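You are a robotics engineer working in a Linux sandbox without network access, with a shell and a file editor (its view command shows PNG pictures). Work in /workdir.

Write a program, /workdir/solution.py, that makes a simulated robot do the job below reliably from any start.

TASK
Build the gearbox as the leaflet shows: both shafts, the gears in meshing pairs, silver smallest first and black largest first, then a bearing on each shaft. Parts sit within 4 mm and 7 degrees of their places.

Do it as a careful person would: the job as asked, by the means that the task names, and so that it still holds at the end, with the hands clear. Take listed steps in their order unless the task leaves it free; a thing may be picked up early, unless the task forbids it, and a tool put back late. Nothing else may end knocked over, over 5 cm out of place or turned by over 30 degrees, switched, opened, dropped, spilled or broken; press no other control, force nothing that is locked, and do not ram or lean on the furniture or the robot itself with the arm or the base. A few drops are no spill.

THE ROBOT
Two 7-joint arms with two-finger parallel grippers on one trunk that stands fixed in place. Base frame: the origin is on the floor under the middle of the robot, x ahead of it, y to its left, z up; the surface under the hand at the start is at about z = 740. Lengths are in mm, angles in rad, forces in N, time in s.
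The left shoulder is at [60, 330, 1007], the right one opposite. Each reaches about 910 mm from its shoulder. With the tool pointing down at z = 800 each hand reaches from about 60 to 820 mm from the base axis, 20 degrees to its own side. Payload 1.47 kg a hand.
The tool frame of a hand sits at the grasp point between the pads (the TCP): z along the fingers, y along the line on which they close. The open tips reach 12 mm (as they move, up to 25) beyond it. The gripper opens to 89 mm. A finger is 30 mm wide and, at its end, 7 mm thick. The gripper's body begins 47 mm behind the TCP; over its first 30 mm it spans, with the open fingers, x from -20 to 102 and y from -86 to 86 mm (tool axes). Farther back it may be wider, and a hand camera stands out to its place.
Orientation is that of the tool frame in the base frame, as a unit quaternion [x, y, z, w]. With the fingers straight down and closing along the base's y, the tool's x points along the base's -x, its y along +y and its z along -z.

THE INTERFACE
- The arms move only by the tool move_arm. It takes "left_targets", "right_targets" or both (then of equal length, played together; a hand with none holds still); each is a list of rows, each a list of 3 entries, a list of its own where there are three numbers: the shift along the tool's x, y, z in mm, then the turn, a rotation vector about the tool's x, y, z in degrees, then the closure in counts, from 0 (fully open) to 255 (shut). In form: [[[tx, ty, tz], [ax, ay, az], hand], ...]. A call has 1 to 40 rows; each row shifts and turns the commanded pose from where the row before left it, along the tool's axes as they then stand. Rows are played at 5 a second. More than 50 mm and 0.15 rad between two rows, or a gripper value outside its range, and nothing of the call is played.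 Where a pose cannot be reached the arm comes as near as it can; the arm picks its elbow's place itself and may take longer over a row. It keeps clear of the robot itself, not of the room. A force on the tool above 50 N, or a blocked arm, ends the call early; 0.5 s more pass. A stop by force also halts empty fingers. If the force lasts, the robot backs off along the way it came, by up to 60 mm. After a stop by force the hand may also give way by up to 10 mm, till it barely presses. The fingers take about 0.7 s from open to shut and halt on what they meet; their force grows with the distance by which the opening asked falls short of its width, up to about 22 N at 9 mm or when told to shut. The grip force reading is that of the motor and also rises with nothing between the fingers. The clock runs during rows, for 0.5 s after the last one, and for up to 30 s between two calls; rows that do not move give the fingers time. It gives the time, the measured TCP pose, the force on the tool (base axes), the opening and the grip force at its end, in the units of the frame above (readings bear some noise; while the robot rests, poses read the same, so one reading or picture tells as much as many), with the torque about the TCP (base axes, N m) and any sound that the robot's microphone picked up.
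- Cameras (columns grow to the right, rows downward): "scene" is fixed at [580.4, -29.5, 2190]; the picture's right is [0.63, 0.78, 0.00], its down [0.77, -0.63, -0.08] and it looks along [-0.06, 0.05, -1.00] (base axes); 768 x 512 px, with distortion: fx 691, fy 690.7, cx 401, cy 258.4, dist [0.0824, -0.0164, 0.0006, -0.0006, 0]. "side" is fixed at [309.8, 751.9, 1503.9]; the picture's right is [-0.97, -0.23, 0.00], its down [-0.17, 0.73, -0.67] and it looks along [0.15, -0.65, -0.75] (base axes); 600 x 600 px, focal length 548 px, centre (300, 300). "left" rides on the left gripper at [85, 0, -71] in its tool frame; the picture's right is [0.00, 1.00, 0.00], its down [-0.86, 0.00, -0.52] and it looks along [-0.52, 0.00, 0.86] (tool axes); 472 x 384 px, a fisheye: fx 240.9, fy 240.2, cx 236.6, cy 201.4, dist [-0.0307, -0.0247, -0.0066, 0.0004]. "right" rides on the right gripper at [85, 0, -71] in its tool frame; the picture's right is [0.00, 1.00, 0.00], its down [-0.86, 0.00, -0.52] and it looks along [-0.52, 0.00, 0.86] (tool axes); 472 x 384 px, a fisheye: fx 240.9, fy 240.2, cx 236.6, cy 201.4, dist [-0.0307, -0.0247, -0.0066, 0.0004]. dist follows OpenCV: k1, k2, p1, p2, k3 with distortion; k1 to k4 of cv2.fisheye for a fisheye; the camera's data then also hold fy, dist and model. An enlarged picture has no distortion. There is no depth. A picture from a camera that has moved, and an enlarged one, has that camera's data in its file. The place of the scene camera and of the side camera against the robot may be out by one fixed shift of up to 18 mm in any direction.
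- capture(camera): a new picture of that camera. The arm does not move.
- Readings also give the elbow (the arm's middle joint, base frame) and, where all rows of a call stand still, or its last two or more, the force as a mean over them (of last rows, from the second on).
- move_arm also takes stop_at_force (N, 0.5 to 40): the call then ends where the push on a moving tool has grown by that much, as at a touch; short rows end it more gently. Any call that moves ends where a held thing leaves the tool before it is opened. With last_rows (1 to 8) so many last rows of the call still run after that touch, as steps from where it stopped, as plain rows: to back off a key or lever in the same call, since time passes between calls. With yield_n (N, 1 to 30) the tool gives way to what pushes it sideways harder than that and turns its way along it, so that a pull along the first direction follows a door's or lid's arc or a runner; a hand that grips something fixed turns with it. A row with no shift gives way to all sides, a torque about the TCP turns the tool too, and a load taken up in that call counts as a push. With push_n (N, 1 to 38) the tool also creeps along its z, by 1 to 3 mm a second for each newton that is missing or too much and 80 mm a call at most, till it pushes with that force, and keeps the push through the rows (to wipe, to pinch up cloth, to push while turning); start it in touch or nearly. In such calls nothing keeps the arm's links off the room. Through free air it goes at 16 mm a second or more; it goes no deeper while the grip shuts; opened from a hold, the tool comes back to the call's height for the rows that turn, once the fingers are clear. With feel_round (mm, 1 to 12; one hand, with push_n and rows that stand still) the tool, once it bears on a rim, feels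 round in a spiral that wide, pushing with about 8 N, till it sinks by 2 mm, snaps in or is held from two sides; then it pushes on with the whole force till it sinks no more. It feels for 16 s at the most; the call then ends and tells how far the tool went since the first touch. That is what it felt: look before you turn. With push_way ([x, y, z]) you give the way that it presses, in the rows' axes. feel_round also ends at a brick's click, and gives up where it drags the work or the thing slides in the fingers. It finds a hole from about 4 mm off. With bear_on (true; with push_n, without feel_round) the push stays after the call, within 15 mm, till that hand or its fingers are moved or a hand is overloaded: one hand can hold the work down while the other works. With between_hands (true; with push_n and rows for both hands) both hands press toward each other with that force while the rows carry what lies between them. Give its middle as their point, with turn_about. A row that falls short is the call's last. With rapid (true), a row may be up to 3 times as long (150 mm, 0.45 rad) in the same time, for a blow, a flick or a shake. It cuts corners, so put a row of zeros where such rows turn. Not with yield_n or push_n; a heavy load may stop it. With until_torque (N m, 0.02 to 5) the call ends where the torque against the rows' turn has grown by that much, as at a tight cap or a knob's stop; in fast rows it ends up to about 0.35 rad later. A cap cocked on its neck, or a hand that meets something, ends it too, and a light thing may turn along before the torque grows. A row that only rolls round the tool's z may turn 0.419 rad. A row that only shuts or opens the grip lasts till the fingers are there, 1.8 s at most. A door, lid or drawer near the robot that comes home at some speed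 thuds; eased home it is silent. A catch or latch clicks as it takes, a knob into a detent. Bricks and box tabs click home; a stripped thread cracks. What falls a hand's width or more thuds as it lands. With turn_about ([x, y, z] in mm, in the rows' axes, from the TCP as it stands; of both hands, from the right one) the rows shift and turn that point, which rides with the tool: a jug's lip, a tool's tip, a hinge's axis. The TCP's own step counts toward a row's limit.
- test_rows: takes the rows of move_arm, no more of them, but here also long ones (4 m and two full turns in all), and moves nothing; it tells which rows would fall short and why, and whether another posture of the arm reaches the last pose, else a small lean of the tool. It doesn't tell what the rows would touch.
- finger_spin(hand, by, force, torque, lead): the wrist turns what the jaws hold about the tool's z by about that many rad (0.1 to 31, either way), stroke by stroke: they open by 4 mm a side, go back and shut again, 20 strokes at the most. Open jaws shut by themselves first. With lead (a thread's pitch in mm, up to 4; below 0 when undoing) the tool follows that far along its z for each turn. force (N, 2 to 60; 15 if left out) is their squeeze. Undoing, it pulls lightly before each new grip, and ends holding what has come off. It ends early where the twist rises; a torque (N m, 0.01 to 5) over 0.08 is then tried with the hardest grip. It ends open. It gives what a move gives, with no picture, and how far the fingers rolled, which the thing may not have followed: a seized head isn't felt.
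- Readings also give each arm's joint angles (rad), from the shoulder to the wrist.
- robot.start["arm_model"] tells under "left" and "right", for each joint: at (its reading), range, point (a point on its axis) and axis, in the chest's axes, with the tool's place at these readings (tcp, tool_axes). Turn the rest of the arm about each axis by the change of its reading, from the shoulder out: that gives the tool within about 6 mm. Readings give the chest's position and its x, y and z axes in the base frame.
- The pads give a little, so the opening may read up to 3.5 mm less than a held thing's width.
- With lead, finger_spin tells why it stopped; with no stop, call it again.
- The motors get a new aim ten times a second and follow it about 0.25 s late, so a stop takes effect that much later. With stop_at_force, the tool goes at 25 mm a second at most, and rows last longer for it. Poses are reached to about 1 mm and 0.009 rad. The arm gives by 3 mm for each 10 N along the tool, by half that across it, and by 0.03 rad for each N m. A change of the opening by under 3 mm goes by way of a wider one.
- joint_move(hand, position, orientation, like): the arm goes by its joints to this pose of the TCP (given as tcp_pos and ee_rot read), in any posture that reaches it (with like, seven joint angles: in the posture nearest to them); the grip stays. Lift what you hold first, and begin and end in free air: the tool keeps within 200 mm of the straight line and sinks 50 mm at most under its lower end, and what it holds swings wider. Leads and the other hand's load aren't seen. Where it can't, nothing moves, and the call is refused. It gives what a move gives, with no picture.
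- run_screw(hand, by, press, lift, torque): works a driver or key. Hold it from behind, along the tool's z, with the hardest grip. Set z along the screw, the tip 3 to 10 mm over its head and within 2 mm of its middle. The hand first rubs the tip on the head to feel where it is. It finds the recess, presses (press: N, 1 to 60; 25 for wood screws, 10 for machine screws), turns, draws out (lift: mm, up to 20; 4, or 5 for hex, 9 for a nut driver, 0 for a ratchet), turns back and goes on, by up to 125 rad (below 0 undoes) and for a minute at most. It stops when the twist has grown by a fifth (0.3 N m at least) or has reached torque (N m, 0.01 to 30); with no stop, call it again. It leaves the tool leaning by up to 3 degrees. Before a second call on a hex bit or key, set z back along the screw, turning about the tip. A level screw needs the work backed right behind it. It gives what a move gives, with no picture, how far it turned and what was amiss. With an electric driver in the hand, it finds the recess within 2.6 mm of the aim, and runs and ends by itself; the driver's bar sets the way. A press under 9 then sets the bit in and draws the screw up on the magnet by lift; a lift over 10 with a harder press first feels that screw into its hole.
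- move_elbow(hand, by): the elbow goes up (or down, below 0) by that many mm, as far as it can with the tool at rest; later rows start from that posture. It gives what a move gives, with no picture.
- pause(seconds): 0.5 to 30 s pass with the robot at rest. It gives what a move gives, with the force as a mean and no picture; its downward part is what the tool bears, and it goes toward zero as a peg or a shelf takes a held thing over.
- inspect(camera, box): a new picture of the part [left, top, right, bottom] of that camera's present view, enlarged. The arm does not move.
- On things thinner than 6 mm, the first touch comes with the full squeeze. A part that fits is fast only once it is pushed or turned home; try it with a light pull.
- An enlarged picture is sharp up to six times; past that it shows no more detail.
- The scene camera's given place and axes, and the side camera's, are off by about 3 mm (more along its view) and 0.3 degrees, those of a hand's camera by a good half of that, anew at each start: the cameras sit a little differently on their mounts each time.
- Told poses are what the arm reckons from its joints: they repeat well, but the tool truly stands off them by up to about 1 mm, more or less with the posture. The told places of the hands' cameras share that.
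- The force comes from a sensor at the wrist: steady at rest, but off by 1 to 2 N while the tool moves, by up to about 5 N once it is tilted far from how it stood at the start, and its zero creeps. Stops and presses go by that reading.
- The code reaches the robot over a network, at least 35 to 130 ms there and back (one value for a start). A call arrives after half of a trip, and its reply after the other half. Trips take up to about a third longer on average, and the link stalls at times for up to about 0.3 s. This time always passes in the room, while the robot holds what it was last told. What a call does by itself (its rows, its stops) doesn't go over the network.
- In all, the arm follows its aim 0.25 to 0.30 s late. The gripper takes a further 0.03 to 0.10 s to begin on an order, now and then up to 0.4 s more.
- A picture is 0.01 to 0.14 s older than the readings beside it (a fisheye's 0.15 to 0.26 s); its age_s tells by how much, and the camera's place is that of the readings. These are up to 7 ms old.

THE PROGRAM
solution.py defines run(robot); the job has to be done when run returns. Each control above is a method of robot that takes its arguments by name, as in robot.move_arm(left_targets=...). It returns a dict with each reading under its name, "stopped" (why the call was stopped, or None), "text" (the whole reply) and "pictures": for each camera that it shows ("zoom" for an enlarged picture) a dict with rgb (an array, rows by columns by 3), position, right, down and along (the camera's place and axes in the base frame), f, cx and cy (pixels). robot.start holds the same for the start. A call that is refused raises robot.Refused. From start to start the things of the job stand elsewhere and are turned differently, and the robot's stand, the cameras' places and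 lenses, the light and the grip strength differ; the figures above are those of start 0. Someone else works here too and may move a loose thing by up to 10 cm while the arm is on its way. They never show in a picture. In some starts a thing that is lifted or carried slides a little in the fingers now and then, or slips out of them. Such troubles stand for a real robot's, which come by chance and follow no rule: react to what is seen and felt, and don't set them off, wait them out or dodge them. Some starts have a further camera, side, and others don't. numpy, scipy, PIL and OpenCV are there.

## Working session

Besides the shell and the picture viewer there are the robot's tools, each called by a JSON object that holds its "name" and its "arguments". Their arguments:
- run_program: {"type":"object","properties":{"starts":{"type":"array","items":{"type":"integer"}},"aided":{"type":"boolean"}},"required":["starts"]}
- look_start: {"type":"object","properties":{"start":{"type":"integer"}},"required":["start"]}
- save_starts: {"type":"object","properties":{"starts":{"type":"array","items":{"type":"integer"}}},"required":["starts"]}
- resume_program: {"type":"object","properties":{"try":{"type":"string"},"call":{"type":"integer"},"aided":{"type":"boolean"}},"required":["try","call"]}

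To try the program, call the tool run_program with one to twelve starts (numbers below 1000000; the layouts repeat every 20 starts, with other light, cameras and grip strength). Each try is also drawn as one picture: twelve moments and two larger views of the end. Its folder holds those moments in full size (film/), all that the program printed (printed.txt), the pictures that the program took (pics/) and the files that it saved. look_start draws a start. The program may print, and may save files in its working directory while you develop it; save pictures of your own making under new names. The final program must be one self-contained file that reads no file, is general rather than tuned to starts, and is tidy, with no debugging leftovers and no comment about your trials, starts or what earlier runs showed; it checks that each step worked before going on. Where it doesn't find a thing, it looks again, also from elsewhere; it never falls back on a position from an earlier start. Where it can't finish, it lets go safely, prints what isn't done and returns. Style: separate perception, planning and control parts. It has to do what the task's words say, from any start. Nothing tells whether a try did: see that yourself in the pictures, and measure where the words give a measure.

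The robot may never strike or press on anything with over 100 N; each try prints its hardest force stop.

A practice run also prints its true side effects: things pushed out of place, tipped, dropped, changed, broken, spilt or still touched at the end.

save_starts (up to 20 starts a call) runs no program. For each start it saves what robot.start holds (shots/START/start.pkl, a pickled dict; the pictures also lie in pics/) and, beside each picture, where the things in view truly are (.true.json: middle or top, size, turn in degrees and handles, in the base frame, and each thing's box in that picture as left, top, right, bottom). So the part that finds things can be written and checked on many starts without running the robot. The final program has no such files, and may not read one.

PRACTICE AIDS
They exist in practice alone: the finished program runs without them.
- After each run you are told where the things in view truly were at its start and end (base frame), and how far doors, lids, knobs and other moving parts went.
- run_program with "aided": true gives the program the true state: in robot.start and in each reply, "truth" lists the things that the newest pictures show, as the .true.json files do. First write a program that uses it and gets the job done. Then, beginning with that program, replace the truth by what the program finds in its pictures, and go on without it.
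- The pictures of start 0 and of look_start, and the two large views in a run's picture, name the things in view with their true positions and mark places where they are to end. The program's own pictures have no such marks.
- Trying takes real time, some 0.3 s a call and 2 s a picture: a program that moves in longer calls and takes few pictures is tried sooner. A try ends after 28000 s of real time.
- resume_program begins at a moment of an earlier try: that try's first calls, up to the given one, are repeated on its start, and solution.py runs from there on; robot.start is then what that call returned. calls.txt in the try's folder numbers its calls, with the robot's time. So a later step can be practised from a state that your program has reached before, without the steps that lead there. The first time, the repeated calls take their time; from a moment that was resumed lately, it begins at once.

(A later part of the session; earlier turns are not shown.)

```bash
cd /workdir && cat src/g_job.py
```

```text
AREA = (np.array([160.0, -700.0]), np.array([820.0, 700.0]))
LOOK_Z = 905.0
SEARCH_Z = 1010.0
FARTHEST_LOOK = 810.0
SEARCH_RADIUS = 62.0
SLANTING = 45.0
SURE = 0.33
LIKELY = 0.26
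ATTEMPTS = 14
GRIP_ATTEMPTS = 5
PROBES = [(0.0, 0.0), (0.0, 0.0), (2.5, 0.0), (-2.5, 0.0), (1.2, 2.2), (-1.2, -2.2), (-1.2, 2.2), (1.2, -2.2),
          (5.0, 0.0), (-5.0, 0.0)]


class Job:
    """Carries out the leaflet's steps, looking before and after each."""

    def __init__(self, robot):
        self.robot, self.bench = robot, Bench()
        self.arms = [Arm(robot, "left"), Arm(robot, "right")]
        self.scene_shift, self.first_tones = None, None
        self.step, self.tried, self.unreached, self.eluded = STEPS[0], [], [], []

    # ---- The arms ----

    def park_arms(self, but=None):
        for arm in self.arms:
            if arm is not but and not arm.parked:
                arm.park(self.bench.obstacles())

    def take_arm(self, arm):
        """Makes this the one arm that works over the bench."""
        self.park_arms(but=arm)
        self.arm = arm
        if arm.mount is None:
            self.calibrate_camera()

    def hover(self, place, z, unlike=(), aside=0.0):
        """Brings the camera over a place, if possible to a pose unlike the given ones."""
        arm, obstacles = self.arm, self.bench.obstacles()
        if arm.load is None:
            arm.set_opening(FULL_OPENING)
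        hovers = shunning(plan_hovers(at_height(place, z), obstacles, aside, arm.shoulder), unlike, 15.0)
        arm.travel(arm.choose(hovers, obstacles, wrist_limit=2.6), obstacles)
        arm.raise_elbow()

    def arms_for(self, place):
        """The arms that get to a place, the one that best takes a part from there to its seat first."""
        def cost(arm):
            ends = place, self.step.place_in(self.bench.case)
            failures = sum(failed is arm and flat_distance(where, end) < 40.0 for failed, where in self.unreached for end in ends)
            strain = sum(arm.strain(Pose(end, DOWN)) for end in ends)
            return 25.0 * failures + strain + 1.6 * arm.parked - 0.01 * arm.sign * place[1]

        return sorted((arm for arm in self.arms if flat_distance(place, arm.shoulder) < FARTHEST_LOOK), key=cost)

    def hover_with_either_arm(self, place, z, aside=0.0):
        """Returns whether an arm got there."""
        for arm in self.arms_for(place):
            self.take_arm(arm)
            try:
                self.hover(place, z, self.tried, aside)
                return True
            except OutOfReach:
                self.unreached.append((arm, place))
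        return False

    def calibrate_camera(self):
        """Finds how the working hand's camera sits, from views of the case at three turns of the wrist."""
        arm, middle, views, poses = self.arm, self.bench.case.apply([-20.0, 0.0, 0.0]), [], []
        while len(views) < 3:
            self.hover(middle, LOOK_Z + 25.0, poses)
            views.append(arm.look_wide())
            poses.append(arm.aim)
        result = calibrate(views, middle[:2], self.bench.bare_seats())
        if result is None:
            raise Setback(f"the {arm.side} hand's camera did not make out the case")
        arm.mount, self.bench.case = result

    # ---- Finding things ----

    def scene_views(self):
        """The scene camera's whole picture, and enlarged tiles of the working area."""
        whole = View(self.robot.capture(camera="scene")["pictures"]["scene"])
        area = whole.project(Map([], *AREA, BOARD_Z, 20.0).points.reshape(-1, 3))
        views, size = [whole], np.rint(whole.size * 0.375)
        for corner in [np.rint((whole.size - size) * [x, y]) for x in (0.0, 0.5, 1.0) for y in (0.0, 0.5, 1.0)]:
            if np.all((area > corner + 20) & (area < corner + size - 20), axis=1).sum() > 20:
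                box = [int(value) for value in (*corner, *(corner + size))]
                views.append(View(self.robot.inspect(camera="scene", box=box)["pictures"]["zoom"]))
        return views

    def survey(self):
        """Looks over the whole bench with the arms out of the way. Returns where it has changed since the first look."""
        self.park_arms()
        views, bench, reach = self.scene_views(), self.bench, (AREA[0], AREA[1] + [200.0, 0.0])
        case = find_case(views, *AREA, bench.bare_seats())
        if self.scene_shift is None:
            if case is None:
                raise Setback("the case is not to be seen")
            bench.case, bench.leaflet = case, find_leaflet(views[0], *reach)
            self.take_arm(min(self.arms, key=lambda arm: arm.strain(Pose(case.place, DOWN))))
            self.scene_shift = bench.case.place - case.place
        elif case and flat_distance(case.place + self.scene_shift, bench.case.place) > 12.0:
            bench.case = Pose(at_height(case.place + self.scene_shift, SEAT_Z), case.axes)
        for view in views:
            view.camera = view.camera.moved(self.scene_shift)
        bench.leaflet = find_leaflet(views[0], *reach) or bench.leaflet
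        chart = Map(views, *AREA, BOARD_Z + 10.0)
        if self.first_tones is None:
            self.first_tones = chart.tones
        changes = [Sighting(None, Pose(point), 1.0 + score) for point, score in find_changes(self.first_tones, chart, 8)
                   if not bench.on_leaflet(views[0], point)]
        bench.loose = self.parts_on(chart, 30) + changes
        return changes

    def parts_on(self, chart, count):
        """What the most striking spots on a map are."""
        bench, parts = self.bench, []
        spots = [spot for spot in find_spots(chart, 4 * count) if not bench.belongs_to_fixtures(spot[1], spot[0])]
        for point, view, ringed, salience in spots[:count]:
            floors = bench.floors(view.slide(point, SEAT_Z + 10.0))
            part = identify(view, point, bench.wanted(), floors, 3.5 if ringed > 0.45 else 9.0)
            if part.score >= SURE and not bench.is_fitted(part):
                parts.append(settled(view, part, floors))
            elif salience > 0.6 and floors[0] == TABLE_Z:
                parts.append(Sighting(None, Pose(point), 0.3 * salience))
        return distinct(parts)

    def examine(self, lead, kind):
        """Looks for a part at a lead, from close above. Returns the part and the picture if it lies just there."""
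        bench, place, radius = self.bench, lead.middle, 45.0 + 0.8 * kind.extent
        if not self.hover_with_either_arm(place, max(LOOK_Z, place[2] + 120.0)):
            bench.loose.remove(lead)
            return None
        view = self.arm.look_at(place, radius)
        parts = self.parts_on(Map([view], place - radius, place + radius, lead.pose.place[2] + 6.0, 0.7), 3)
        again = see_again(view, lead, 8.0) if lead.kind else None
        if again and again.score >= SURE and not bench.is_fitted(again):
            parts.append(settled(view, again, bench.floors(again.middle)))
        parts = [replace(part, close_up=True) for part in distinct(parts) if part.kind]
        bench.note(parts, place, 25.0)
        for part in parts:
            if part.kind is kind and flat_distance(part.middle, place) < 25.0:
                awkward = bench.in_case(part.middle) or part.pose.tilt > 0.6
                return awkward and self.search_closely(kind, part.middle) or (part, view)
        self.tried.append(self.arm.aim)
        return None

    def examine_leads(self, kind, doubtful):
        """Yields what comes of a look at each sighting of the part, and at so many doubtful leads."""
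        for looks in range(doubtful + 4):
            for lead in [lead for lead in self.bench.leads(kind) if lead.kind is kind or looks < doubtful][:1]:
                yield self.examine(lead, kind)

    def search_closely(self, kind, place, sides=4):
        """Looks at a place from several sides for a part in any attitude. Returns the part and a picture, if it is there."""
        bench, z, views, poses = self.bench, max(LOOK_Z + 10.0, place[2] + 110.0), [], []
        if not self.hover_with_either_arm(place, z, SLANTING):
            return None
        while len(views) < sides:
            if views:
                self.hover(place, z, poses, SLANTING)
            views.append(self.arm.look_at(place, SEARCH_RADIUS + 0.7 * kind.extent))
            poses.append(self.arm.aim)
        heights = bench.floors(place)[0] + 5.0, max(place[2], RIM_Z if bench.in_case(place, 50.0) else BOARD_Z) + 45.0
        parts = []
        for view in views:
            guesses = [guess for guess in hunt(view, kind, place, SEARCH_RADIUS, heights) if not bench.is_fitted(guess)]
            parts += [triangulate(views, view, guess) for guess in guesses[:14]]
        part = max(filter(bench.could_lie, parts), key=lambda part: part.score, default=None)
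        if part is None or part.score < kind.proof:
            self.tried.append(poses[0])
            return None
        bench.note([part], part.middle, 25.0)
        return part, max(views, key=lambda view: edge_score(view, kind, part.pose))

    def look_around(self, place):
        """Searches the bench about a place with a hand's camera."""
        if self.hover_with_either_arm(place, SEARCH_Z):
            views = [self.arm.look_at(at_height(place, BOARD_Z) + [x, y, 0.0], 95.0) for x in (-70, 70) for y in (-70, 70)]
            self.bench.note(self.parts_on(Map(views, place - 150.0, place + 150.0, BOARD_Z + 10.0), 10), place, 120.0)

    def searches(self, kind):
        """Ever wider searches for a part. Yields what comes of each close look."""
        bench = self.bench
        expected = [lead.middle for lead in bench.leads(kind) if lead.kind is kind][:1]
        yield from self.examine_leads(kind, 0 if expected else 4)
        for place in expected:
            self.look_around(place)
            yield from self.examine_leads(kind, 0)
            hollows = sorted(bench.hollows(), key=lambda hollow: flat_distance(hollow, place))
            for spot in [place] * (not bench.in_case(place)) + hollows * bool(bench.in_case(place, 40.0)):
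                yield self.search_closely(kind, spot)
        changes = self.survey()
        yield from self.examine_leads(kind, 5)
        for change in changes:
            if not any(part.kind and part.coincides(change) for part in bench.loose):
                yield self.search_closely(kind, change.middle)
        for hollow in bench.hollows():
            yield self.search_closely(kind, hollow, 8)
        yield from self.examine_leads(kind, 10)
        places = [np.array([x, y, BOARD_Z]) for x in (330.0, 580.0) for y in np.arange(-500.0, 501.0, 250.0)]
        for place in sorted(places, key=lambda place: flat_distance(place, (expected + [bench.case.place])[0])):
            self.look_around(place)
            yield from self.examine_leads(kind, 1)

    def find(self, kind):
        """The part as seen from close above, and the picture of it. What keeps eluding the fingers is passed over."""
        for part, view in filter(None, self.searches(kind)):
            if sum(map(part.coincides, self.eluded)) < GRIP_ATTEMPTS:
                return part, view
            self.bench.note([], part.middle, 10.0)
        raise Failure(f"the {kind.name} is nowhere to be found where the fingers can take it")

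    def find_case_again(self):
        bench, view = self.bench, self.arm.look_wide()
        edges = case_edges(bench.bare_seats())
        case, share = refine([(view, edges)], bench.case, [2.0, 2.0, 0.5, 0.0, 0.0, 0.01], (3, 2, 1.5, 1.5))
        if share < 0.4:
            case = find_case([view], bench.case.place - 220.0, bench.case.place + 220.0, bench.bare_seats())
        if case is None:
            raise Setback("the case is not where it was")
        bench.case = Pose(at_height(case.place, SEAT_Z), case.axes)

    # ---- Handling ----

    def approach(self, part, view):
        """Brings the open fingers to just short of a part. Returns the grasp and the part as last seen."""
        arm, bench, kind = self.arm, self.bench, part.kind
        floors, obstacles = bench.floors(part.middle), bench.obstacles(but=part)
        floor = floor_under(part, floors)
        roughness = open_ground(view, part.middle, 45.0 + 0.6 * kind.extent, floor, part)

        def in_front(grasp):
            return mismatch(arm.aim, grasp.moved(-APPROACH * grasp.axis)) < 12.0

        for looks in range(4):
            grasps = plan_grasps(part, floor, obstacles, None if bench.in_case(part.middle) else roughness)
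            if not grasps:
                raise Setback(f"the fingers have no room at the {kind.name}")
            grasps = shunning(with_fitting(grasps, part, self.step, bench, arm.strain), self.tried, 12.0)
            grasps = [(cost - 5.0 * in_front(pose), pose) for cost, pose in grasps]
            grasp = arm.choose(grasps, bench.obstacles(), APPROACH)
            arm.set_opening(grasp.width + grasp.room)
            if looks and in_front(grasp):
                return grasp, part
            arm.travel(grasp.moved(-APPROACH * grasp.axis), bench.obstacles())
            if part.fallen:
                return grasp, part
            view = arm.look_at_part(kind, part.pose)
            part = settled(view, see_again(view, part, 6.0), floors)
            if part.score < SURE:
                break
        self.tried.append(grasp)
        raise Setback(f"the {kind.name} does not lie as it was seen")

    def pick(self, part, view):
        arm, bench, kind = self.arm, self.bench, part.kind
        self.eluded.append(part)
        try:
            grasp, seen = self.approach(part, view)
        except OutOfReach:
            self.unreached.append((arm, part.middle))
            raise
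        self.tried += [grasp, grasp * Pose(np.zeros(3), yawed(np.pi))]
        left = APPROACH
        for force in (5.0, 7.0, 7.0):
            if left > 30.0:
                legs = (left - 8.0, 4.0), (16.0, 5.0), (0.0, 3.0)
                left = arm.feel_to(*[(grasp.moved(-back * grasp.axis), stride) for back, stride in legs], force=force)
        if left > 3.0:
            raise Setback(f"the fingers met something on the way to the {kind.name}")
        if arm.reading["stopped"]:
            arm.move_to(arm.aim.moved(-1.5 * grasp.axis))
        arm.grip(kind, grasp.width)
        del self.tried[-2:], self.eluded[-1]
        arm.held = between_pads(arm.pose.inverse() * seen.pose)
        bench.note([], part.middle, 10.0)
        if isinstance(kind, Shaft) and abs(seen.pose.place[2] - HOLDER_Z) < 1.0:
            bench.holders.append(seen.pose.place)
        if seen.fallen:
            arm.feel_to((arm.aim.moved(12.0 * way_out(seen, bench)), 3.0), force=10.0)
        arm.move_to(arm.aim.moved(30.0 * UP))

    def measure_held(self):
        arm, kind = self.arm, self.arm.load
        view = arm.look_at_part(kind, arm.pose * arm.held, kind.most_slide)
        part = see_held(view, arm.pose, kind, arm.held)
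        if part.score >= LIKELY:
            arm.held = arm.pose.inverse() * (tooth_phase(view, part) if kind in BLACK_GEARS else part.pose)

    def bring_over(self, step):
        """Carries the held part to above its place. Returns the tool's pose for letting go."""
        arm, obstacles = self.arm, self.bench.obstacles()
        fits = plan_fits(step, arm.held, self.bench, Relief(self.bench.case.place, obstacles))
        if not fits:
            raise Setback(f"the {step.kind.name} has to be laid down and gripped anew")
        goal = arm.choose(fits, obstacles)
        rise = max(entry_depth(step, goal * arm.held) + step.kind.most_slide + 6.0, LOOK_Z - goal.place[2])
        arm.travel(goal.moved(rise * UP), obstacles)
        return goal

    def push_home(self, step, goal):
        """Lowers the held part onto its shaft or into its seat. Returns whether it is far enough in to be let go."""
        arm, kind, depth = self.arm, step.kind, entry_depth(step, goal * self.arm.held)
        if arm.feel_to((goal.moved((depth + 5.0) * UP), 5.0), force=6.0) > 2.5:
            return False
        arm.anchor(arm.held.apply(kind.ends[0]))
        legs = [(depth + 2.0, 2.0), (depth - 6.0, 2.0), (min(13.0, depth - 6.0), 5.0), (0.0, 2.5)]
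        left = arm.feel_to(*[(goal.moved(rise * UP), stride) for rise, stride in legs], force=8.0)

        def on_teeth():
            return kind in BLACK_GEARS and left > 3.0 and (arm.aim * arm.held).place[2] < step.z + FACE_WIDTH + 3.0

        for _ in range(2):
            if 3.0 < left < depth - (5.0 if isinstance(kind, Shaft) else 12.0) and not on_teeth():
                left = arm.feel_to((goal, 2.0), force=15.0)
        for share in (0.3, -0.3, 0.5):
            if on_teeth():
                turned = goal.swung((goal * arm.held).place, share * 2 * np.pi / kind.teeth * UP)
                arm.move(sweep(arm.aim, arm.aim.moved(3.0 * UP)) + [turned.moved((left + 3.0) * UP)])
                left = arm.feel_to((turned, 2.0), force=8.0)
        return depth - left >= 12.0

    def fit(self, step):
        """Puts the held part in its place and lets go. After a miss it measures again and aims a little aside."""
        arm = self.arm
        for x, y in PROBES:
            if self.bring_over(step).tilt < 0.45:
                self.find_case_again()
            self.measure_held()
            goal = self.bring_over(step)
            if self.push_home(step, goal.moved(yawed(lean_and_yaw(goal)[1]) @ [x, y, 0.0])):
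                arm.release(TIGHT_ROOM)
                arm.move_to(Pose(at_height(arm.aim.place, max(LOOK_Z, step.z + 95.0)), arm.aim.axes))
                return
        raise Setback(f"the {step.kind.name} did not go into its place")

    def check(self, step):
        """Looks at the step's seat from above. Notes the part as built, or as loose if it sits too high."""
        arm, bench, kind = self.arm, self.bench, step.kind
        self.hover(step.place_in(bench.case), max(LOOK_Z, step.z + 95.0), self.tried)
        self.find_case_again()
        place = step.place_in(bench.case)
        view = arm.look_at_part(kind, Pose(place + 14.0 * UP), 14.0)
        part = see_fitted(view, step, bench.case)
        if part.score >= LIKELY and np.linalg.norm(part.pose.place - place) < 3.5:
            bench.built[step] = tooth_phase(view, part) if kind in SILVER_GEARS else part.pose
            bench.note([], place, 10.0)
            return True
        if part.score >= LIKELY:
            bench.note([replace(part, score=1.5)], place, 10.0)
        self.tried.append(arm.aim)
        return False

    def set_down(self):
        """Lays the held part on a free spot of the bench and lets go."""
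        arm, bench, kind, obstacles = self.arm, self.bench, self.arm.load, self.bench.obstacles()
        area = at_height(bench.case.place + [-20.0, 230.0 * arm.sign, 0.0], BOARD_Z + 2.0)
        self.hover(area, SEARCH_Z)
        roughness = open_ground(arm.look_at(area, 130.0), area, 130.0, BOARD_Z)
        patch = grid((-42, 42), (0, 42), 0.0, 3.0)
        spot = min(grid((-80, 80), (0, 80), 0.0, 10.0) + area,
                   key=lambda spot: roughness(spot + patch) + 0.5 / max(1.0, room_around(spot[None], obstacles) - 45.0))
        goal = arm.choose(plan_set_downs(kind, arm.held, spot, obstacles), obstacles)
        arm.travel(goal.moved((kind.most_slide + 20.0) * UP), obstacles)
        arm.feel_to((goal.moved(-3.0 * UP), 3.0), force=4.0)
        bench.loose.append(Sighting(kind, Pose(spot), 1.0))
        arm.release(GRASP_ROOM)

    def free_hand(self):
        arm = self.arm
        if arm.load:
            self.set_down()
        elif arm.closure == SHUT:
            arm.release(TIGHT_ROOM)
        arm.withdraw(LOOK_Z)

    # ---- The steps ----

    def recover(self, step, setback):
        """Frees the hand. A part that got away is looked for in its place, if that is near, and then under the hand."""
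        bench, place = self.bench, self.arm.aim.place
        if isinstance(setback, OutOfReach) and self.arm.load:
            self.unreached.append((self.arm, step.place_in(bench.case)))
        self.free_hand()
        if isinstance(setback, Lost) and not (bench.in_case(place, 40.0) and self.check(step)):
            bench.loose.append(Sighting(step.kind, Pose(at_height(place, bench.floors(place)[0] + 7.0)), 1.0))

    def fetch_and_fit(self, step):
        part, view = self.find(step.kind)
        if np.linalg.norm(part.pose.place - step.place_in(self.bench.case)) < 7.0 and self.check(step):
            return
        self.pick(part, view)
        self.fit(step)
        if not self.check(step):
            raise Lost(f"the {step.kind.name} does not sit in its place")

    def carry_out(self, step):
        self.step, self.tried, self.unreached, self.eluded, setback = step, [], [], [], None
        for _ in range(ATTEMPTS):
            try:
                if setback:
                    self.recover(step, setback)
                if step not in self.bench.built:
                    self.fetch_and_fit(step)
                return
            except (Setback, self.robot.Refused) as trouble:
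                print(f"{step}: {trouble}")
                setback = trouble
        raise Failure(f"the {step.kind.name} could not be fitted")

    def build(self):
        for step in STEPS:
            self.carry_out(step)


def run(robot):
    job = Job(robot)
    for stage in (job.build, job.free_hand, job.park_arms):
        try:
            stage()
        except (Failure, Setback, robot.Refused) as trouble:
            print(f"Stopped: {trouble}")
    missing = [str(step) for step in STEPS if step not in job.bench.built]
    print("Not done: " + ", ".join(missing) if missing else "The gearbox is built.")
```

```bash
cd /workdir && head -90 runs/023_start81/log.txt | cut -c1-260
```

```text
  play l t4 n15 <[ 200.  630. 1030.] tilt 0.0 yaw -90.0> err [-0.2  0.3  0.6]/0.1 j 0.2 -1.0 -0.9 2.3 -0.7 1.7 -2.0 el 1182 F [ 0. -0.  0.] op 88.8 
  unwind t6 <[ 200.   630.5 1030.4] tilt 0.0 yaw -90.0> j -0.6 -0.6 -0.4 2.3 -0.2 1.3 -2.5 el 1281 time: 5.5 left_tcp_pos: [200.0, 630.5, 1030.4] left_ee_rot: [-0.707, 0.707, 0.0, 0.0] left_ft_force:
  play r t9 n15 <[ 200. -630. 1030.] tilt 0.0 yaw 90.0> err [-0.3 -0.2  0. ]/0.0 j 0.4 -1.2 -0.9 2.2 -0.8 1.8 -1.9 el 1148 F [ 0.  0. -0.] op 88.8 
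  unwind t11 <[ 199.8 -630.3 1030.1] tilt 0.0 yaw 90.0> j -0.5 -0.6 -0.5 2.3 -0.3 1.4 -2.5 el 1278 time: 11.1 left_tcp_pos: [199.6, 630.2, 1030.5] left_ee_rot: [0.708, -0.706, 0.0, -0.001] left_ft_fo
  play l t20 n19 <[434.08 -42.7  930.  ] tilt 0.0 yaw -90.0> err [-0.78 -0.9   1.2 ]/0.2 j -0.1 0.4 1.1 1.9 -0.4 1.1 -0.5 el 1265 F [ 0. -0.  0.] op 88.8 
  look_wide v001
  play l t24 n15 <[434.08 -42.7  930.  ] tilt 0.0 yaw -0.0> err [ 0.62  0.6  -0.2 ]/0.2 j 0.1 0.3 0.8 1.9 -0.2 1.1 0.9 el 1276 F [ 0. -0. -0.] op 88.8 
  look_wide v002
  play l t28 n15 <[434.08 -42.7  930.  ] tilt 0.0 yaw 90.0> err [-0.88 -0.6  -0.1 ]/0.2 j 0.3 0.3 0.6 1.9 -0.2 1.1 2.5 el 1278 F [ 1. -0. -0.] op 88.8 
  look_wide v003
  calibrate_camera <[0.46 2.39 1.7 ] tilt 0.1 yaw 0.0><[433.5  -65.18 776.  ] tilt 0.0 yaw -85.7>
  find_changes []
  parts_on [<ball bearing [ 674.18 -264.96  745.  ] tilt 0.0 yaw 89.7 sc 0.99>, <ball bearing [602.45 296.62 754.  ] tilt 0.0 yaw -78.1 sc 0.99>, <large silver gear [287.03  -9.64 747.  ] tilt 0.0 yaw -12.0 sc 0.77>, <smallest silver gear [274.95 220.36 756.  
  survey case <[433.5  -65.18 776.  ] tilt 0.0 yaw -85.7> leaflet <[650.43  89.85 740.  ] tilt 0.0 yaw -0.5> shift [-2.02 -2.53 -4.01]
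  play l t55 n10 <[528.43 235.5  925.  ] tilt 0.0 yaw 90.0> err [ 0.57 -0.2   0.1 ]/0.2 j -0.1 0.1 0.3 2.1 -0.0 1.0 1.8 el 1294 F [ 0. -0.  0.] op 88.8 
  look_at v004
  parts_on [<ball bearing [601.23 301.42 745.  ] tilt 0.0 yaw 168.3 sc 0.99>, <main shaft [527.83 236.45 771.  ] tilt 0.0 yaw 88.8 sc 0.81>, <None [527.03 187.9  777.  ] tilt 0.0 yaw 0.0 sc 0.19>]
  find <main shaft [527.83 236.45 771.  ] tilt 0.0 yaw 88.8 sc 0.81>
  choose 463 options, best 16.8, took 16.8
  play l t60 n4 <[527.83 236.45 893.28] tilt 0.0 yaw 88.8> err [-0.03  0.15 -0.38]/0.4 j -0.1 0.1 0.3 2.1 -0.0 0.9 1.8 el 1292 F [ 0. -1.  0.] op 28.8 
  look_at v005
  choose 464 options, best 11.8, took 11.8
  approach [<[528.09 236.7  828.28] tilt 0.0 yaw 88.0>, <main shaft [528.09 236.7  771.  ] tilt 0.0 yaw 88.0 sc 0.80>] w 12+16
  play l t65 n17 <[528.09 236.7  828.28] tilt 0.0 yaw 88.0> err [ 0.01 -0.3  -0.68]/0.1 j -0.1 0.2 0.3 2.2 -0.1 0.7 1.8 el 1279 F [ 1. -0.  0.] op 28.8 
  play l t67 n1 <[528.09 236.7  828.28] tilt 0.0 yaw 88.0> err [ 0.11 -0.4  -0.68]/0.1 j -0.1 0.2 0.3 2.2 -0.1 0.7 1.8 el 1279 F [0. 0. 0.] op 12.0 
  play l t68 n4 <[528.09 236.7  858.28] tilt 0.0 yaw 88.0> err [-0.29 -0.3  -0.78]/0.1 j -0.1 0.2 0.3 2.2 -0.1 0.8 1.8 el 1286 F [ 0. -0. -1.] op 12.0 
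  pick <[ 0.48 -0.   56.6 ] tilt 0.1 yaw 0.1>
  !! play Lost('the main shaft slipped out of the fingers')
  play l t73 n1 <[444.5 -27.  923.5] tilt 0.5 yaw 84.5> err [1.4 3.  1.6]/0.5 j 0.2 0.2 0.6 1.9 -0.2 1.0 2.3 el 1279 F [ 0. -0.  0.] op 8.4 
  play l t74 n4 <[433.5  -65.18 905.  ] tilt 0.0 yaw 90.0> err [1.2  3.18 1.5 ]/0.6 j 0.3 0.3 0.6 1.8 -0.2 1.0 2.5 el 1269 F [ 1. -0. -0.] op 88.8 
  play l t76 n4 <[433.5  -65.18 905.  ] tilt 0.0 yaw 90.0> err [ 0.6  -0.52  0.3 ]/0.6 j 0.3 0.3 0.6 1.8 -0.2 1.0 2.5 el 1267 F [ 0. -0. -0.] op 88.8 
  look_wide v006
  find_case_again <[433.43 -65.29 776.  ] tilt 0.0 yaw -85.8>
  look_at v007
  see_fitted <main shaft [433.42 -64.78 783.23] tilt 0.2 yaw 90.0 sc 0.05>
  check FAILED
  play l t80 n15 <[444.5 -27.  937. ] tilt 0.0 yaw 0.0> err [-0.4  0.  -0.4]/0.5 j 0.0 0.3 0.8 1.9 -0.2 1.1 0.9 el 1278 F [ 0. -0.  0.] op 88.8 
  look_at v008
  parts_on []
  examine nothing at <main shaft [444.5 -27.  783. ] tilt 0.0 yaw 0.0 sc 1.00>
  play l t86 n15 <[ 444.5  -27.  1010. ] tilt 0.0 yaw -90.0> err [-0.9 -0.3 -0.5]/0.6 j -0.2 0.3 1.1 1.7 -0.3 1.3 -0.6 el 1280 F [1. 0. 0.] op 88.8 
  look_at v009
  look_at v010
  look_at v011
  look_at v012
  parts_on [<large black gear [ 305.1  -115.16  747.  ] tilt 0.0 yaw 14.6 sc 0.62>, <None [309.5 -18.  759. ] tilt 0.0 yaw 0.0 sc 0.18>]
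  play l t99 n6 <[426.94 -22.93 915.  ] tilt 0.0 yaw -90.0> err [-0.14  0.63 -0.3 ]/0.6 j -0.2 0.3 1.0 2.0 -0.3 1.0 -0.6 el 1276 F [ 0. -0. -0.] op 88.8 
  look_at v013
  play l t103 n15 <[381.94  22.07 915.  ] tilt 0.0 yaw -180.0> err [ 0.26 -0.17 -0.1 ]/0.8 j -0.8 0.4 1.7 2.2 -0.4 1.0 -2.0 el 1283 F [0. 0. 0.] op 88.8 
  look_at v014
  play l t109 n26 <[471.94  22.07 915.  ] tilt 0.0 yaw -0.0> err [0.26 0.43 0.4 ]/0.5 j -0.1 0.3 0.8 1.9 -0.2 1.0 0.8 el 1278 F [ 0. -1.  0.] op 88.8 
  look_at v015
  play l t114 n15 <[426.94  67.07 915.  ] tilt 0.0 yaw 90.0> err [-0.34 -0.37 -0.3 ]/0.6 j -0.0 -0.0 0.7 2.2 -0.0 0.9 2.2 el 1300 F [ 0. -0.  0.] op 88.8 
  look_at v016
  search_closely main shaft at [426.94  22.07 791.  ] -> None  of [<main shaft [436.6  -67.41 774.44] tilt 45.7 yaw 13.8 sc 0.28>, <main shaft [425.12  21.9  778.97] tilt 33.9 yaw 175.8 sc 0.19>, <main shaft [425.51  26.17 775.69] tilt 31.9 yaw 98.0 sc 0.15>]
  play l t148 n17 <[ 200.  630. 1030.] tilt 0.0 yaw 90.0> err [-5.7 -2.5 -0.3]/0.6 j -0.5 -0.6 -0.5 2.3 -0.3 1.4 0.7 el 1271 F [ 0. -0.  0.] op 88.8 
  play l t149 n4 <[ 200.  630. 1030.] tilt 0.0 yaw 90.0> err [ 0.7 -0.1  0.1]/0.6 j -0.5 -0.6 -0.5 2.3 -0.3 1.4 0.7 el 1274 F [ 1. -0. -0.] op 88.8 
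  unwind t150 <[ 201.1  629.7 1029.7] tilt 0.0 yaw 90.0> j -0.9 -0.5 -0.2 2.3 -0.1 1.3 0.5 el 1287 time: 150.4 left_tcp_pos: [201.1, 629.7, 1029.7] left_ee_rot: [0.705, 0.709, 0.004, 0.001] left_ft_f
  play r t155 n18 <[431.95 -45.34 930.  ] tilt 0.0 yaw 90.0> err [ 1.15  0.14 -2.3 ]/0.3 j -0.2 0.1 0.9 2.1 -0.1 1.0 -0.9 el 1296 F [ 0. -0. -0.] op 88.8 
  look_wide v017
  play r t159 n15 <[431.95 -45.34 930.  ] tilt 0.0 yaw 180.0> err [-0.25 -0.26  0.2 ]/0.1 j -0.2 0.1 0.9 2.1 -0.1 1.0 -2.4 el 1297 F [ 0.  0. -0.] op 88.8 
  look_wide v018
  play r t165 n26 <[431.95 -45.34 930.  ] tilt 0.0 yaw 0.0> err [-0.25  0.24  0.  ]/0.5 j -0.1 0.1 0.7 2.1 -0.0 1.0 0.7 el 1297 F [ 0.  0. -0.] op 88.8 
  look_wide v019
  calibrate_camera <[ 0.1  -0.85  2.69] tilt 0.1 yaw 0.0><[432.51 -65.46 776.  ] tilt 0.0 yaw -85.6>
  play r t170 n15 <[ 434.91 -130.23  915.  ] tilt 0.0 yaw -90.0> err [-0.01 -0.97  1.1 ]/0.2 j -0.3 -0.1 0.8 2.3 0.1 0.9 2.0 el 1302 F [ 0.  0. -0.] op 88.8 
  look_at v020
  play r t174 n15 <[479.91 -85.23 915.  ] tilt 0.0 yaw -0.0> err [ 0.09  0.33 -0.2 ]/0.5 j -0.2 0.2 0.8 2.1 -0.1 1.0 0.6 el 1290 F [ 0.  0. -0.] op 88.8 
  look_at v021
  play r t179 n15 <[434.91 -40.23 915.  ] tilt 0.0 yaw 90.0> err [-0.41  0.13 -0.7 ]/0.4 j -0.3 0.1 1.0 2.1 -0.1 1.0 -0.8 el 1294 F [ 0.  0. -1.] op 88.8 
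  look_at v022
  play r t183 n15 <[389.91 -85.23 915.  ] tilt 0.0 yaw 180.0> err [-0.21 -0.17  1.4 ]/0.2 j -0.3 -0.2 0.9 2.3 0.2 1.0 -2.7 el 1300 F [ 0.  0. -0.] op 88.8 
  look_at v023
  search_closely main shaft at [434.91 -85.23 791.  ] -> None  of [<main shaft [ 439.45 -107.44  772.92] tilt 35.8 yaw 11.0 sc 0.30>, <main shaft [430.82 -61.82 771.72] tilt 34.2 yaw 73.1 sc 0.28>, <main shaft [ 436.81 -102.07  773.1 ] tilt 32.7 yaw 84.5 sc 0.
  play r t217 n18 <[ 200. -630. 1030.] tilt 0.0 yaw 60.0> err [-1.3  0.7  1.8]/0.2 j -1.1 -0.5 -0.0 2.3 -0.0 1.3 -2.2 el 1287 F [ 0.  0. -0.] op 88.8 
  unwind t218 <[ 198.5 -629.3 1031.8] tilt 0.0 yaw 60.0> j -1.1 -0.5 -0.0 2.3 -0.0 1.3 -2.2 el 1288 time: 218.1 left_tcp_pos: [200.9, 629.7, 1029.9] left_ee_rot: [0.704, 0.71, 0.004, 0.001] left_ft_fo
  find_changes [([635.0, 118.0], 0.59), ([641.0, 64.0], 0.57), ([523.0, 243.0], 0.35)]
  parts_on [<ball bearing [ 674.18 -264.96  745.  ] tilt 0.0 yaw 89.7 sc 0.99>, <ball bearing [602.45 296.62 754.  ] tilt 0.0 yaw -78.1 sc 0.99>, <smallest silver gear [274.92 220.26 756.  ] tilt 0.0 yaw -31.9 sc 0.78>, <large silver gear [290.51  -9.97 756.  
  survey case <[432.51 -65.46 776.  ] tilt 0.0 yaw -85.6> leaflet <[650.43  89.85 740.  ] tilt 0.0 yaw -0.5> shift [-2.02 -2.53 -4.01]
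  play l t248 n19 <[635. 118. 905.] tilt 0.0 yaw 90.0> err [4.  3.9 0.5]/0.7 j -0.1 0.6 0.7 1.5 -0.4 1.2 2.2 el 1218 F [ 0. -0.  1.] op 88.8 
  play l t249 n4 <[635. 118. 905.] tilt 0.0 yaw 90.0> err [0.4 0.4 0.5]/0.7 j -0.1 0.6 0.7 1.5 -0.4 1.2 2.2 el 1219 F [0. 0. 0.] op 88.8 
  look_at v024
  parts_on []
  examine nothing at <None [635. 118. 759.] tilt 0.0 yaw 0.0 sc 1.59>
  play l t259 n26 <[641.  64. 905.] tilt 0.0 yaw -75.0> err [ 0.4 -0.3  0.2]/0.6 j -0.2 0.9 1.1 1.3 -0.8 1.4 -0.5 el 1163 F [ 0. -0.  0.] op 88.8 
  look_at v025
  parts_on []
  examine nothing at <None [641.  64. 759.] tilt 0.0 yaw 0.0 sc 1.57>
  play l t264 n8 <[523. 243. 905.] tilt 0.0 yaw -75.0> err [-1.9 -0.8 -0.2]/0.6 j -1.2 0.6 1.5 2.1 -0.7 1.1 -0.6 el 1245 F [ 0. -0. -0.] op 88.8 
  look_at v026
```

```bash
cd /workdir && sed -n 90,200p runs/023_start81/log.txt | grep -v "^  play\|look_at" | cut -c1-330; ls runs/023_start81 | head -30; cat dev/v.py; cat dev/lib.py
```

```text
  parts_on [<ball bearing [601.15 301.77 745.  ] tilt 0.0 yaw -97.5 sc 0.97>, <None [480.3 308.8 765. ] tilt 0.0 yaw 0.0 sc 0.20>, <None [527.2 238.1 765. ] tilt 0.0 yaw 0.0 sc 0.20>]
  examine nothing at <None [523. 243. 759.] tilt 0.0 yaw 0.0 sc 1.35>
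  parts_on []
  examine nothing at <None [215.  91. 759.] tilt 0.0 yaw 0.0 sc 0.23>
  can_follow NO <[ 200.  630. 1030.] tilt 0.0 yaw -75.0> short: row 6, 7 (row 6: the arm would meet the robot's body; short by 21.0 mm and 0.0 rad; another posture of the arm reaches the last pose)
  can_follow NO <[ 200.  630. 1030.] tilt 0.0 yaw -90.0> short: row 6, 7, 8, 9, 10, 11, 12, 13 (row 6: the arm would meet the robot's body; short by 32.0 mm and 0.017 rad; another posture of the arm reaches the last pose)
  can_follow NO <[ 200.  630. 1030.] tilt 0.0 yaw -60.0> short: row 7, 8 (row 7: the arm would meet the robot's body; short by 43.0 mm and 0.017 rad; another posture of the arm reaches the last pose)
  can_follow NO <[ 200.  630. 1030.] tilt 0.0 yaw -45.0> short: row 7 (row 7: the arm would meet the robot's body; short by 21.0 mm and 0.017 rad; another posture of the arm reaches the last pose)
  unwind t283 <[ 199.9  630.1 1029.6] tilt 0.0 yaw -30.0> j -0.6 -0.6 -0.4 2.3 -0.2 1.3 -1.4 el 1279 time: 283.4 left_tcp_pos: [199.9, 630.1, 1029.6] left_ee_rot: [0.967, -0.256, 0.002, 0.0] left_ft_fo
  parts_on [<lay shaft [ 541.6  -345.96  771.  ] tilt 0.0 yaw 54.8 sc 0.86>, <largest black gear [ 461.91 -336.09  756.  ] tilt 0.0 yaw 36.0 sc 0.70>, <None [ 444.6 -424.1  765. ] tilt 0.0 yaw 0.0 sc 0.24>]
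  examine nothing at <None [ 530. -373.  759.] tilt 0.0 yaw 0.0 sc 0.19>
  unwind t295 <[ 199.9 -628.7 1028.9] tilt 0.0 yaw 60.0> j -1.1 -0.5 -0.1 2.3 -0.0 1.3 -2.2 el 1287 time: 294.7 left_tcp_pos: [200.1, 629.9, 1030.0] left_ee_rot: [0.967, -0.256, 0.001, -0.001] left_ft
  search_closely main shaft at [635. 118. 759.] -> <main shaft [633.78 123.13 750.15] tilt 87.2 yaw -168.1 sc 0.61>  of [<main shaft [633.78 123.13 750.15] tilt 87.2 yaw -168.1 sc 0.61>, <main shaft [642.78  39.24 738.65] tilt 52.0 yaw -107.3 sc 0.28>, <main shaft [632.69 107.75 740.48] tilt 88.6 yaw -81.7 sc 0.28>]
  find <main shaft [633.78 123.13 750.15] tilt 87.2 yaw -168.1 sc 0.61>
  !! approach Setback('the fingers have no room at the main shaft')
  !! pick Setback('the fingers have no room at the main shaft')
  parts_on []
  search_closely main shaft at [636.19  89.17 748.53] -> <main shaft [633.71 123.07 750.11] tilt 87.2 yaw -41.9 sc 0.63>  of [<main shaft [633.71 123.07 750.11] tilt 87.2 yaw -41.9 sc 0.63>, <main shaft [641.84  33.52 742.6 ] tilt 81.5 yaw -151.1 sc 0.33>, <main shaft [633.37 102.25 751.51] tilt 83.9 yaw 102.6 sc 0.26>]
  find <main shaft [633.71 123.07 750.11] tilt 87.2 yaw -41.9 sc 0.63>
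  !! approach Setback('the fingers have no room at the main shaft')
  !! pick Setback('the fingers have no room at the main shaft')
  parts_on []
  search_closely main shaft at [636.23  89.42 748.53] -> <main shaft [633.75 123.09 750.28] tilt 87.3 yaw -122.0 sc 0.63>  of [<main shaft [633.75 123.09 750.28] tilt 87.3 yaw -122.0 sc 0.63>, <main shaft [641.88  33.86 742.86] tilt 81.6 yaw -151.0 sc 0.36>, <main shaft [631.09 100.44 754.85] tilt 80.7 yaw -106.6 sc 0.28>]
  find <main shaft [633.75 123.09 750.28] tilt 87.3 yaw -122.0 sc 0.63>
  !! approach Setback('the fingers have no room at the main shaft')
  !! pick Setback('the fingers have no room at the main shaft')
  parts_on []
  search_closely main shaft at [636.11  89.17 748.53] -> <main shaft [633.77 123.   749.93] tilt 87.2 yaw -123.5 sc 0.64>  of [<main shaft [633.77 123.   749.93] tilt 87.2 yaw -123.5 sc 0.64>, <main shaft [641.69  33.57 743.28] tilt 82.3 yaw -153.5 sc 0.32>, <main shaft [633.26  99.87 752.03] tilt 83.0 yaw 101.8 sc 0.27>]
  find <main shaft [633.77 123.   749.93] tilt 87.2 yaw -123.5 sc 0.64>
  !! approach Setback('the fingers have no room at the main shaft')
  !! pick Setback('the fingers have no room at the main shaft')
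  parts_on []
  search_closely main shaft at [636.04  89.18 748.53] -> <main shaft [633.84 122.99 750.12] tilt 87.3 yaw -168.5 sc 0.65>  of [<main shaft [633.84 122.99 750.12] tilt 87.3 yaw -168.5 sc 0.65>, <main shaft [642.24  33.57 742.05] tilt 81.1 yaw -150.0 sc 0.35>, <main shaft [630.62  95.51 762.01] tilt 85.4 yaw -96.9 sc 0.20>]
  find <main shaft [633.84 122.99 750.12] tilt 87.3 yaw -168.5 sc 0.65>
  !! approach Setback('the fingers have no room at the main shaft')
  !! pick Setback('the fingers have no room at the main shaft')
  parts_on []
  search_closely main shaft at [636.13  89.09 748.53] -> <main shaft [633.9  122.97 750.07] tilt 87.2 yaw -46.8 sc 0.63>  of [<main shaft [633.9  122.97 750.07] tilt 87.2 yaw -46.8 sc 0.63>, <main shaft [641.82  33.38 742.86] tilt 81.7 yaw -151.2 sc 0.32>, <main shaft [634.02  90.7  770.71] tilt 84.3 yaw -98.3 sc 0.23>]
calls.txt
film
film.png
log.txt
pics
printed.txt
solution.py
v001.pkl
v002.pkl
v003.pkl
v004.pkl
v005.pkl
v006.pkl
v007.pkl
v008.pkl
v009.pkl
v010.pkl
v011.pkl
v012.pkl
v013.pkl
v014.pkl
v015.pkl
v016.pkl
v017.pkl
v018.pkl
v019.pkl
v020.pkl
v021.pkl
v022.pkl
v023.pkl
exec(open('/workdir/dev/lib.py').read())
def vload(run,n):
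    p,m,t,h=load(f'/workdir/runs/{run}/v{int(n):03d}.pkl')
    return View(p,m and Pose(*m)),Pose(*t),h and Pose(*h)
if __name__=='__main__' and len(sys.argv)>2:
    ims=[vload(sys.argv[1],n)[0].picture['rgb'].copy() for n in sys.argv[2:]]
    for im,n in zip(ims,sys.argv[2:]): cv2.putText(im,n,(5,20),0,0.6,(255,255,0),2)
    S=float(os.environ.get('S',0.75))
    sheet([cv2.resize(i,None,fx=S,fy=S,interpolation=cv2.INTER_AREA) for i in ims],min(len(ims),int(os.environ.get('C',5))))
import sys,pickle,glob,time,os,json
PIXEL=float(os.environ.get('PIXEL',0.5))
for _f in sorted(glob.glob('/workdir/src/[a-z]_*.py')): exec(compile(open(_f).read(),_f,'exec'))
from PIL import Image
np.set_printoptions(precision=2,suppress=True,linewidth=200)
def load(f): return pickle.load(open(f,'rb'))
def draw(view,edges,pose,scale=1,col=(0,255,0),im=None):
    if im is None: im=cv2.resize(view.picture['rgb'],None,fx=scale,fy=scale,interpolation=cv2.INTER_CUBIC)
    for u in (view.project(pose.apply(edges[:,:3]))+0.5)*scale-0.5:
        x,y=int(round(u[0])),int(round(u[1]))
        if 0<=x<im.shape[1] and 0<=y<im.shape[0]: im[y,x]=col
    return im
def sheet(ims,cols,f='/tmp/m.png'):
    h=max(i.shape[0] for i in ims); w=max(i.shape[1] for i in ims)
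    ims=[np.pad(i,((0,h-i.shape[0]),(0,w-i.shape[1]),(0,0))) for i in ims]
    while len(ims)%cols: ims.append(ims[0]*0)
    Image.fromarray(np.vstack([np.hstack(ims[i:i+cols]) for i in range(0,len(ims),cols)])).save(f)
def rect(view,pose,xs,ys,z):
    P=np.stack(np.broadcast_arrays(xs[None,:],ys[:,None],z),-1).astype(float)
    return sample(view.rgb,view.project(pose.apply(P)))
CAL=load('/workdir/dev/cal.pkl')
def hview(s,name):
    p=load(f'/workdir/runs/009_start{s}/{name}.pkl')
    d=[np.linalg.norm(np.array(p['position'])-p['last'][h+'_tcp_pos']) for h in('left','right')]
    h=('left','right')[int(np.argmin(d))]
    return View(p,Pose(*CAL[s,h]))
def hovers(word):
    for s in (2,6,8,11,14,19):
        for i,t in enumerate(load(f'/workdir/runs/009_start{s}/truth.pkl')):
            if word in t['name'] and 'board' not in t['name'] and 'leaflet' not in t['name'] and os.path.exists(f'/workdir/runs/009_start{s}/p{i}_hover.pkl'): yield s,i,t
def sviews(s):
    run=f'/workdir/runs/009_start{s}/'; T=load(run+'truth.pkl')
    sv=View(load(run+'scene.pkl')); tiles=[View(load(f)) for f in sorted(glob.glob(run+'tile*.pkl'))]
    case=find_case([sv]+tiles,(200,-400),(750,400),(0,1))
    shift=np.array(T[0]['centre'])-case.apply([-22.3,0,-8])
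    return [View(v.picture,Pose(v.camera.axes.T@shift)) for v in [sv]+tiles],T
def pload(f):
    j=json.load(open(f[:-4]+'.json')); j['rgb']=np.array(Image.open(f).convert('RGB')); return j
```

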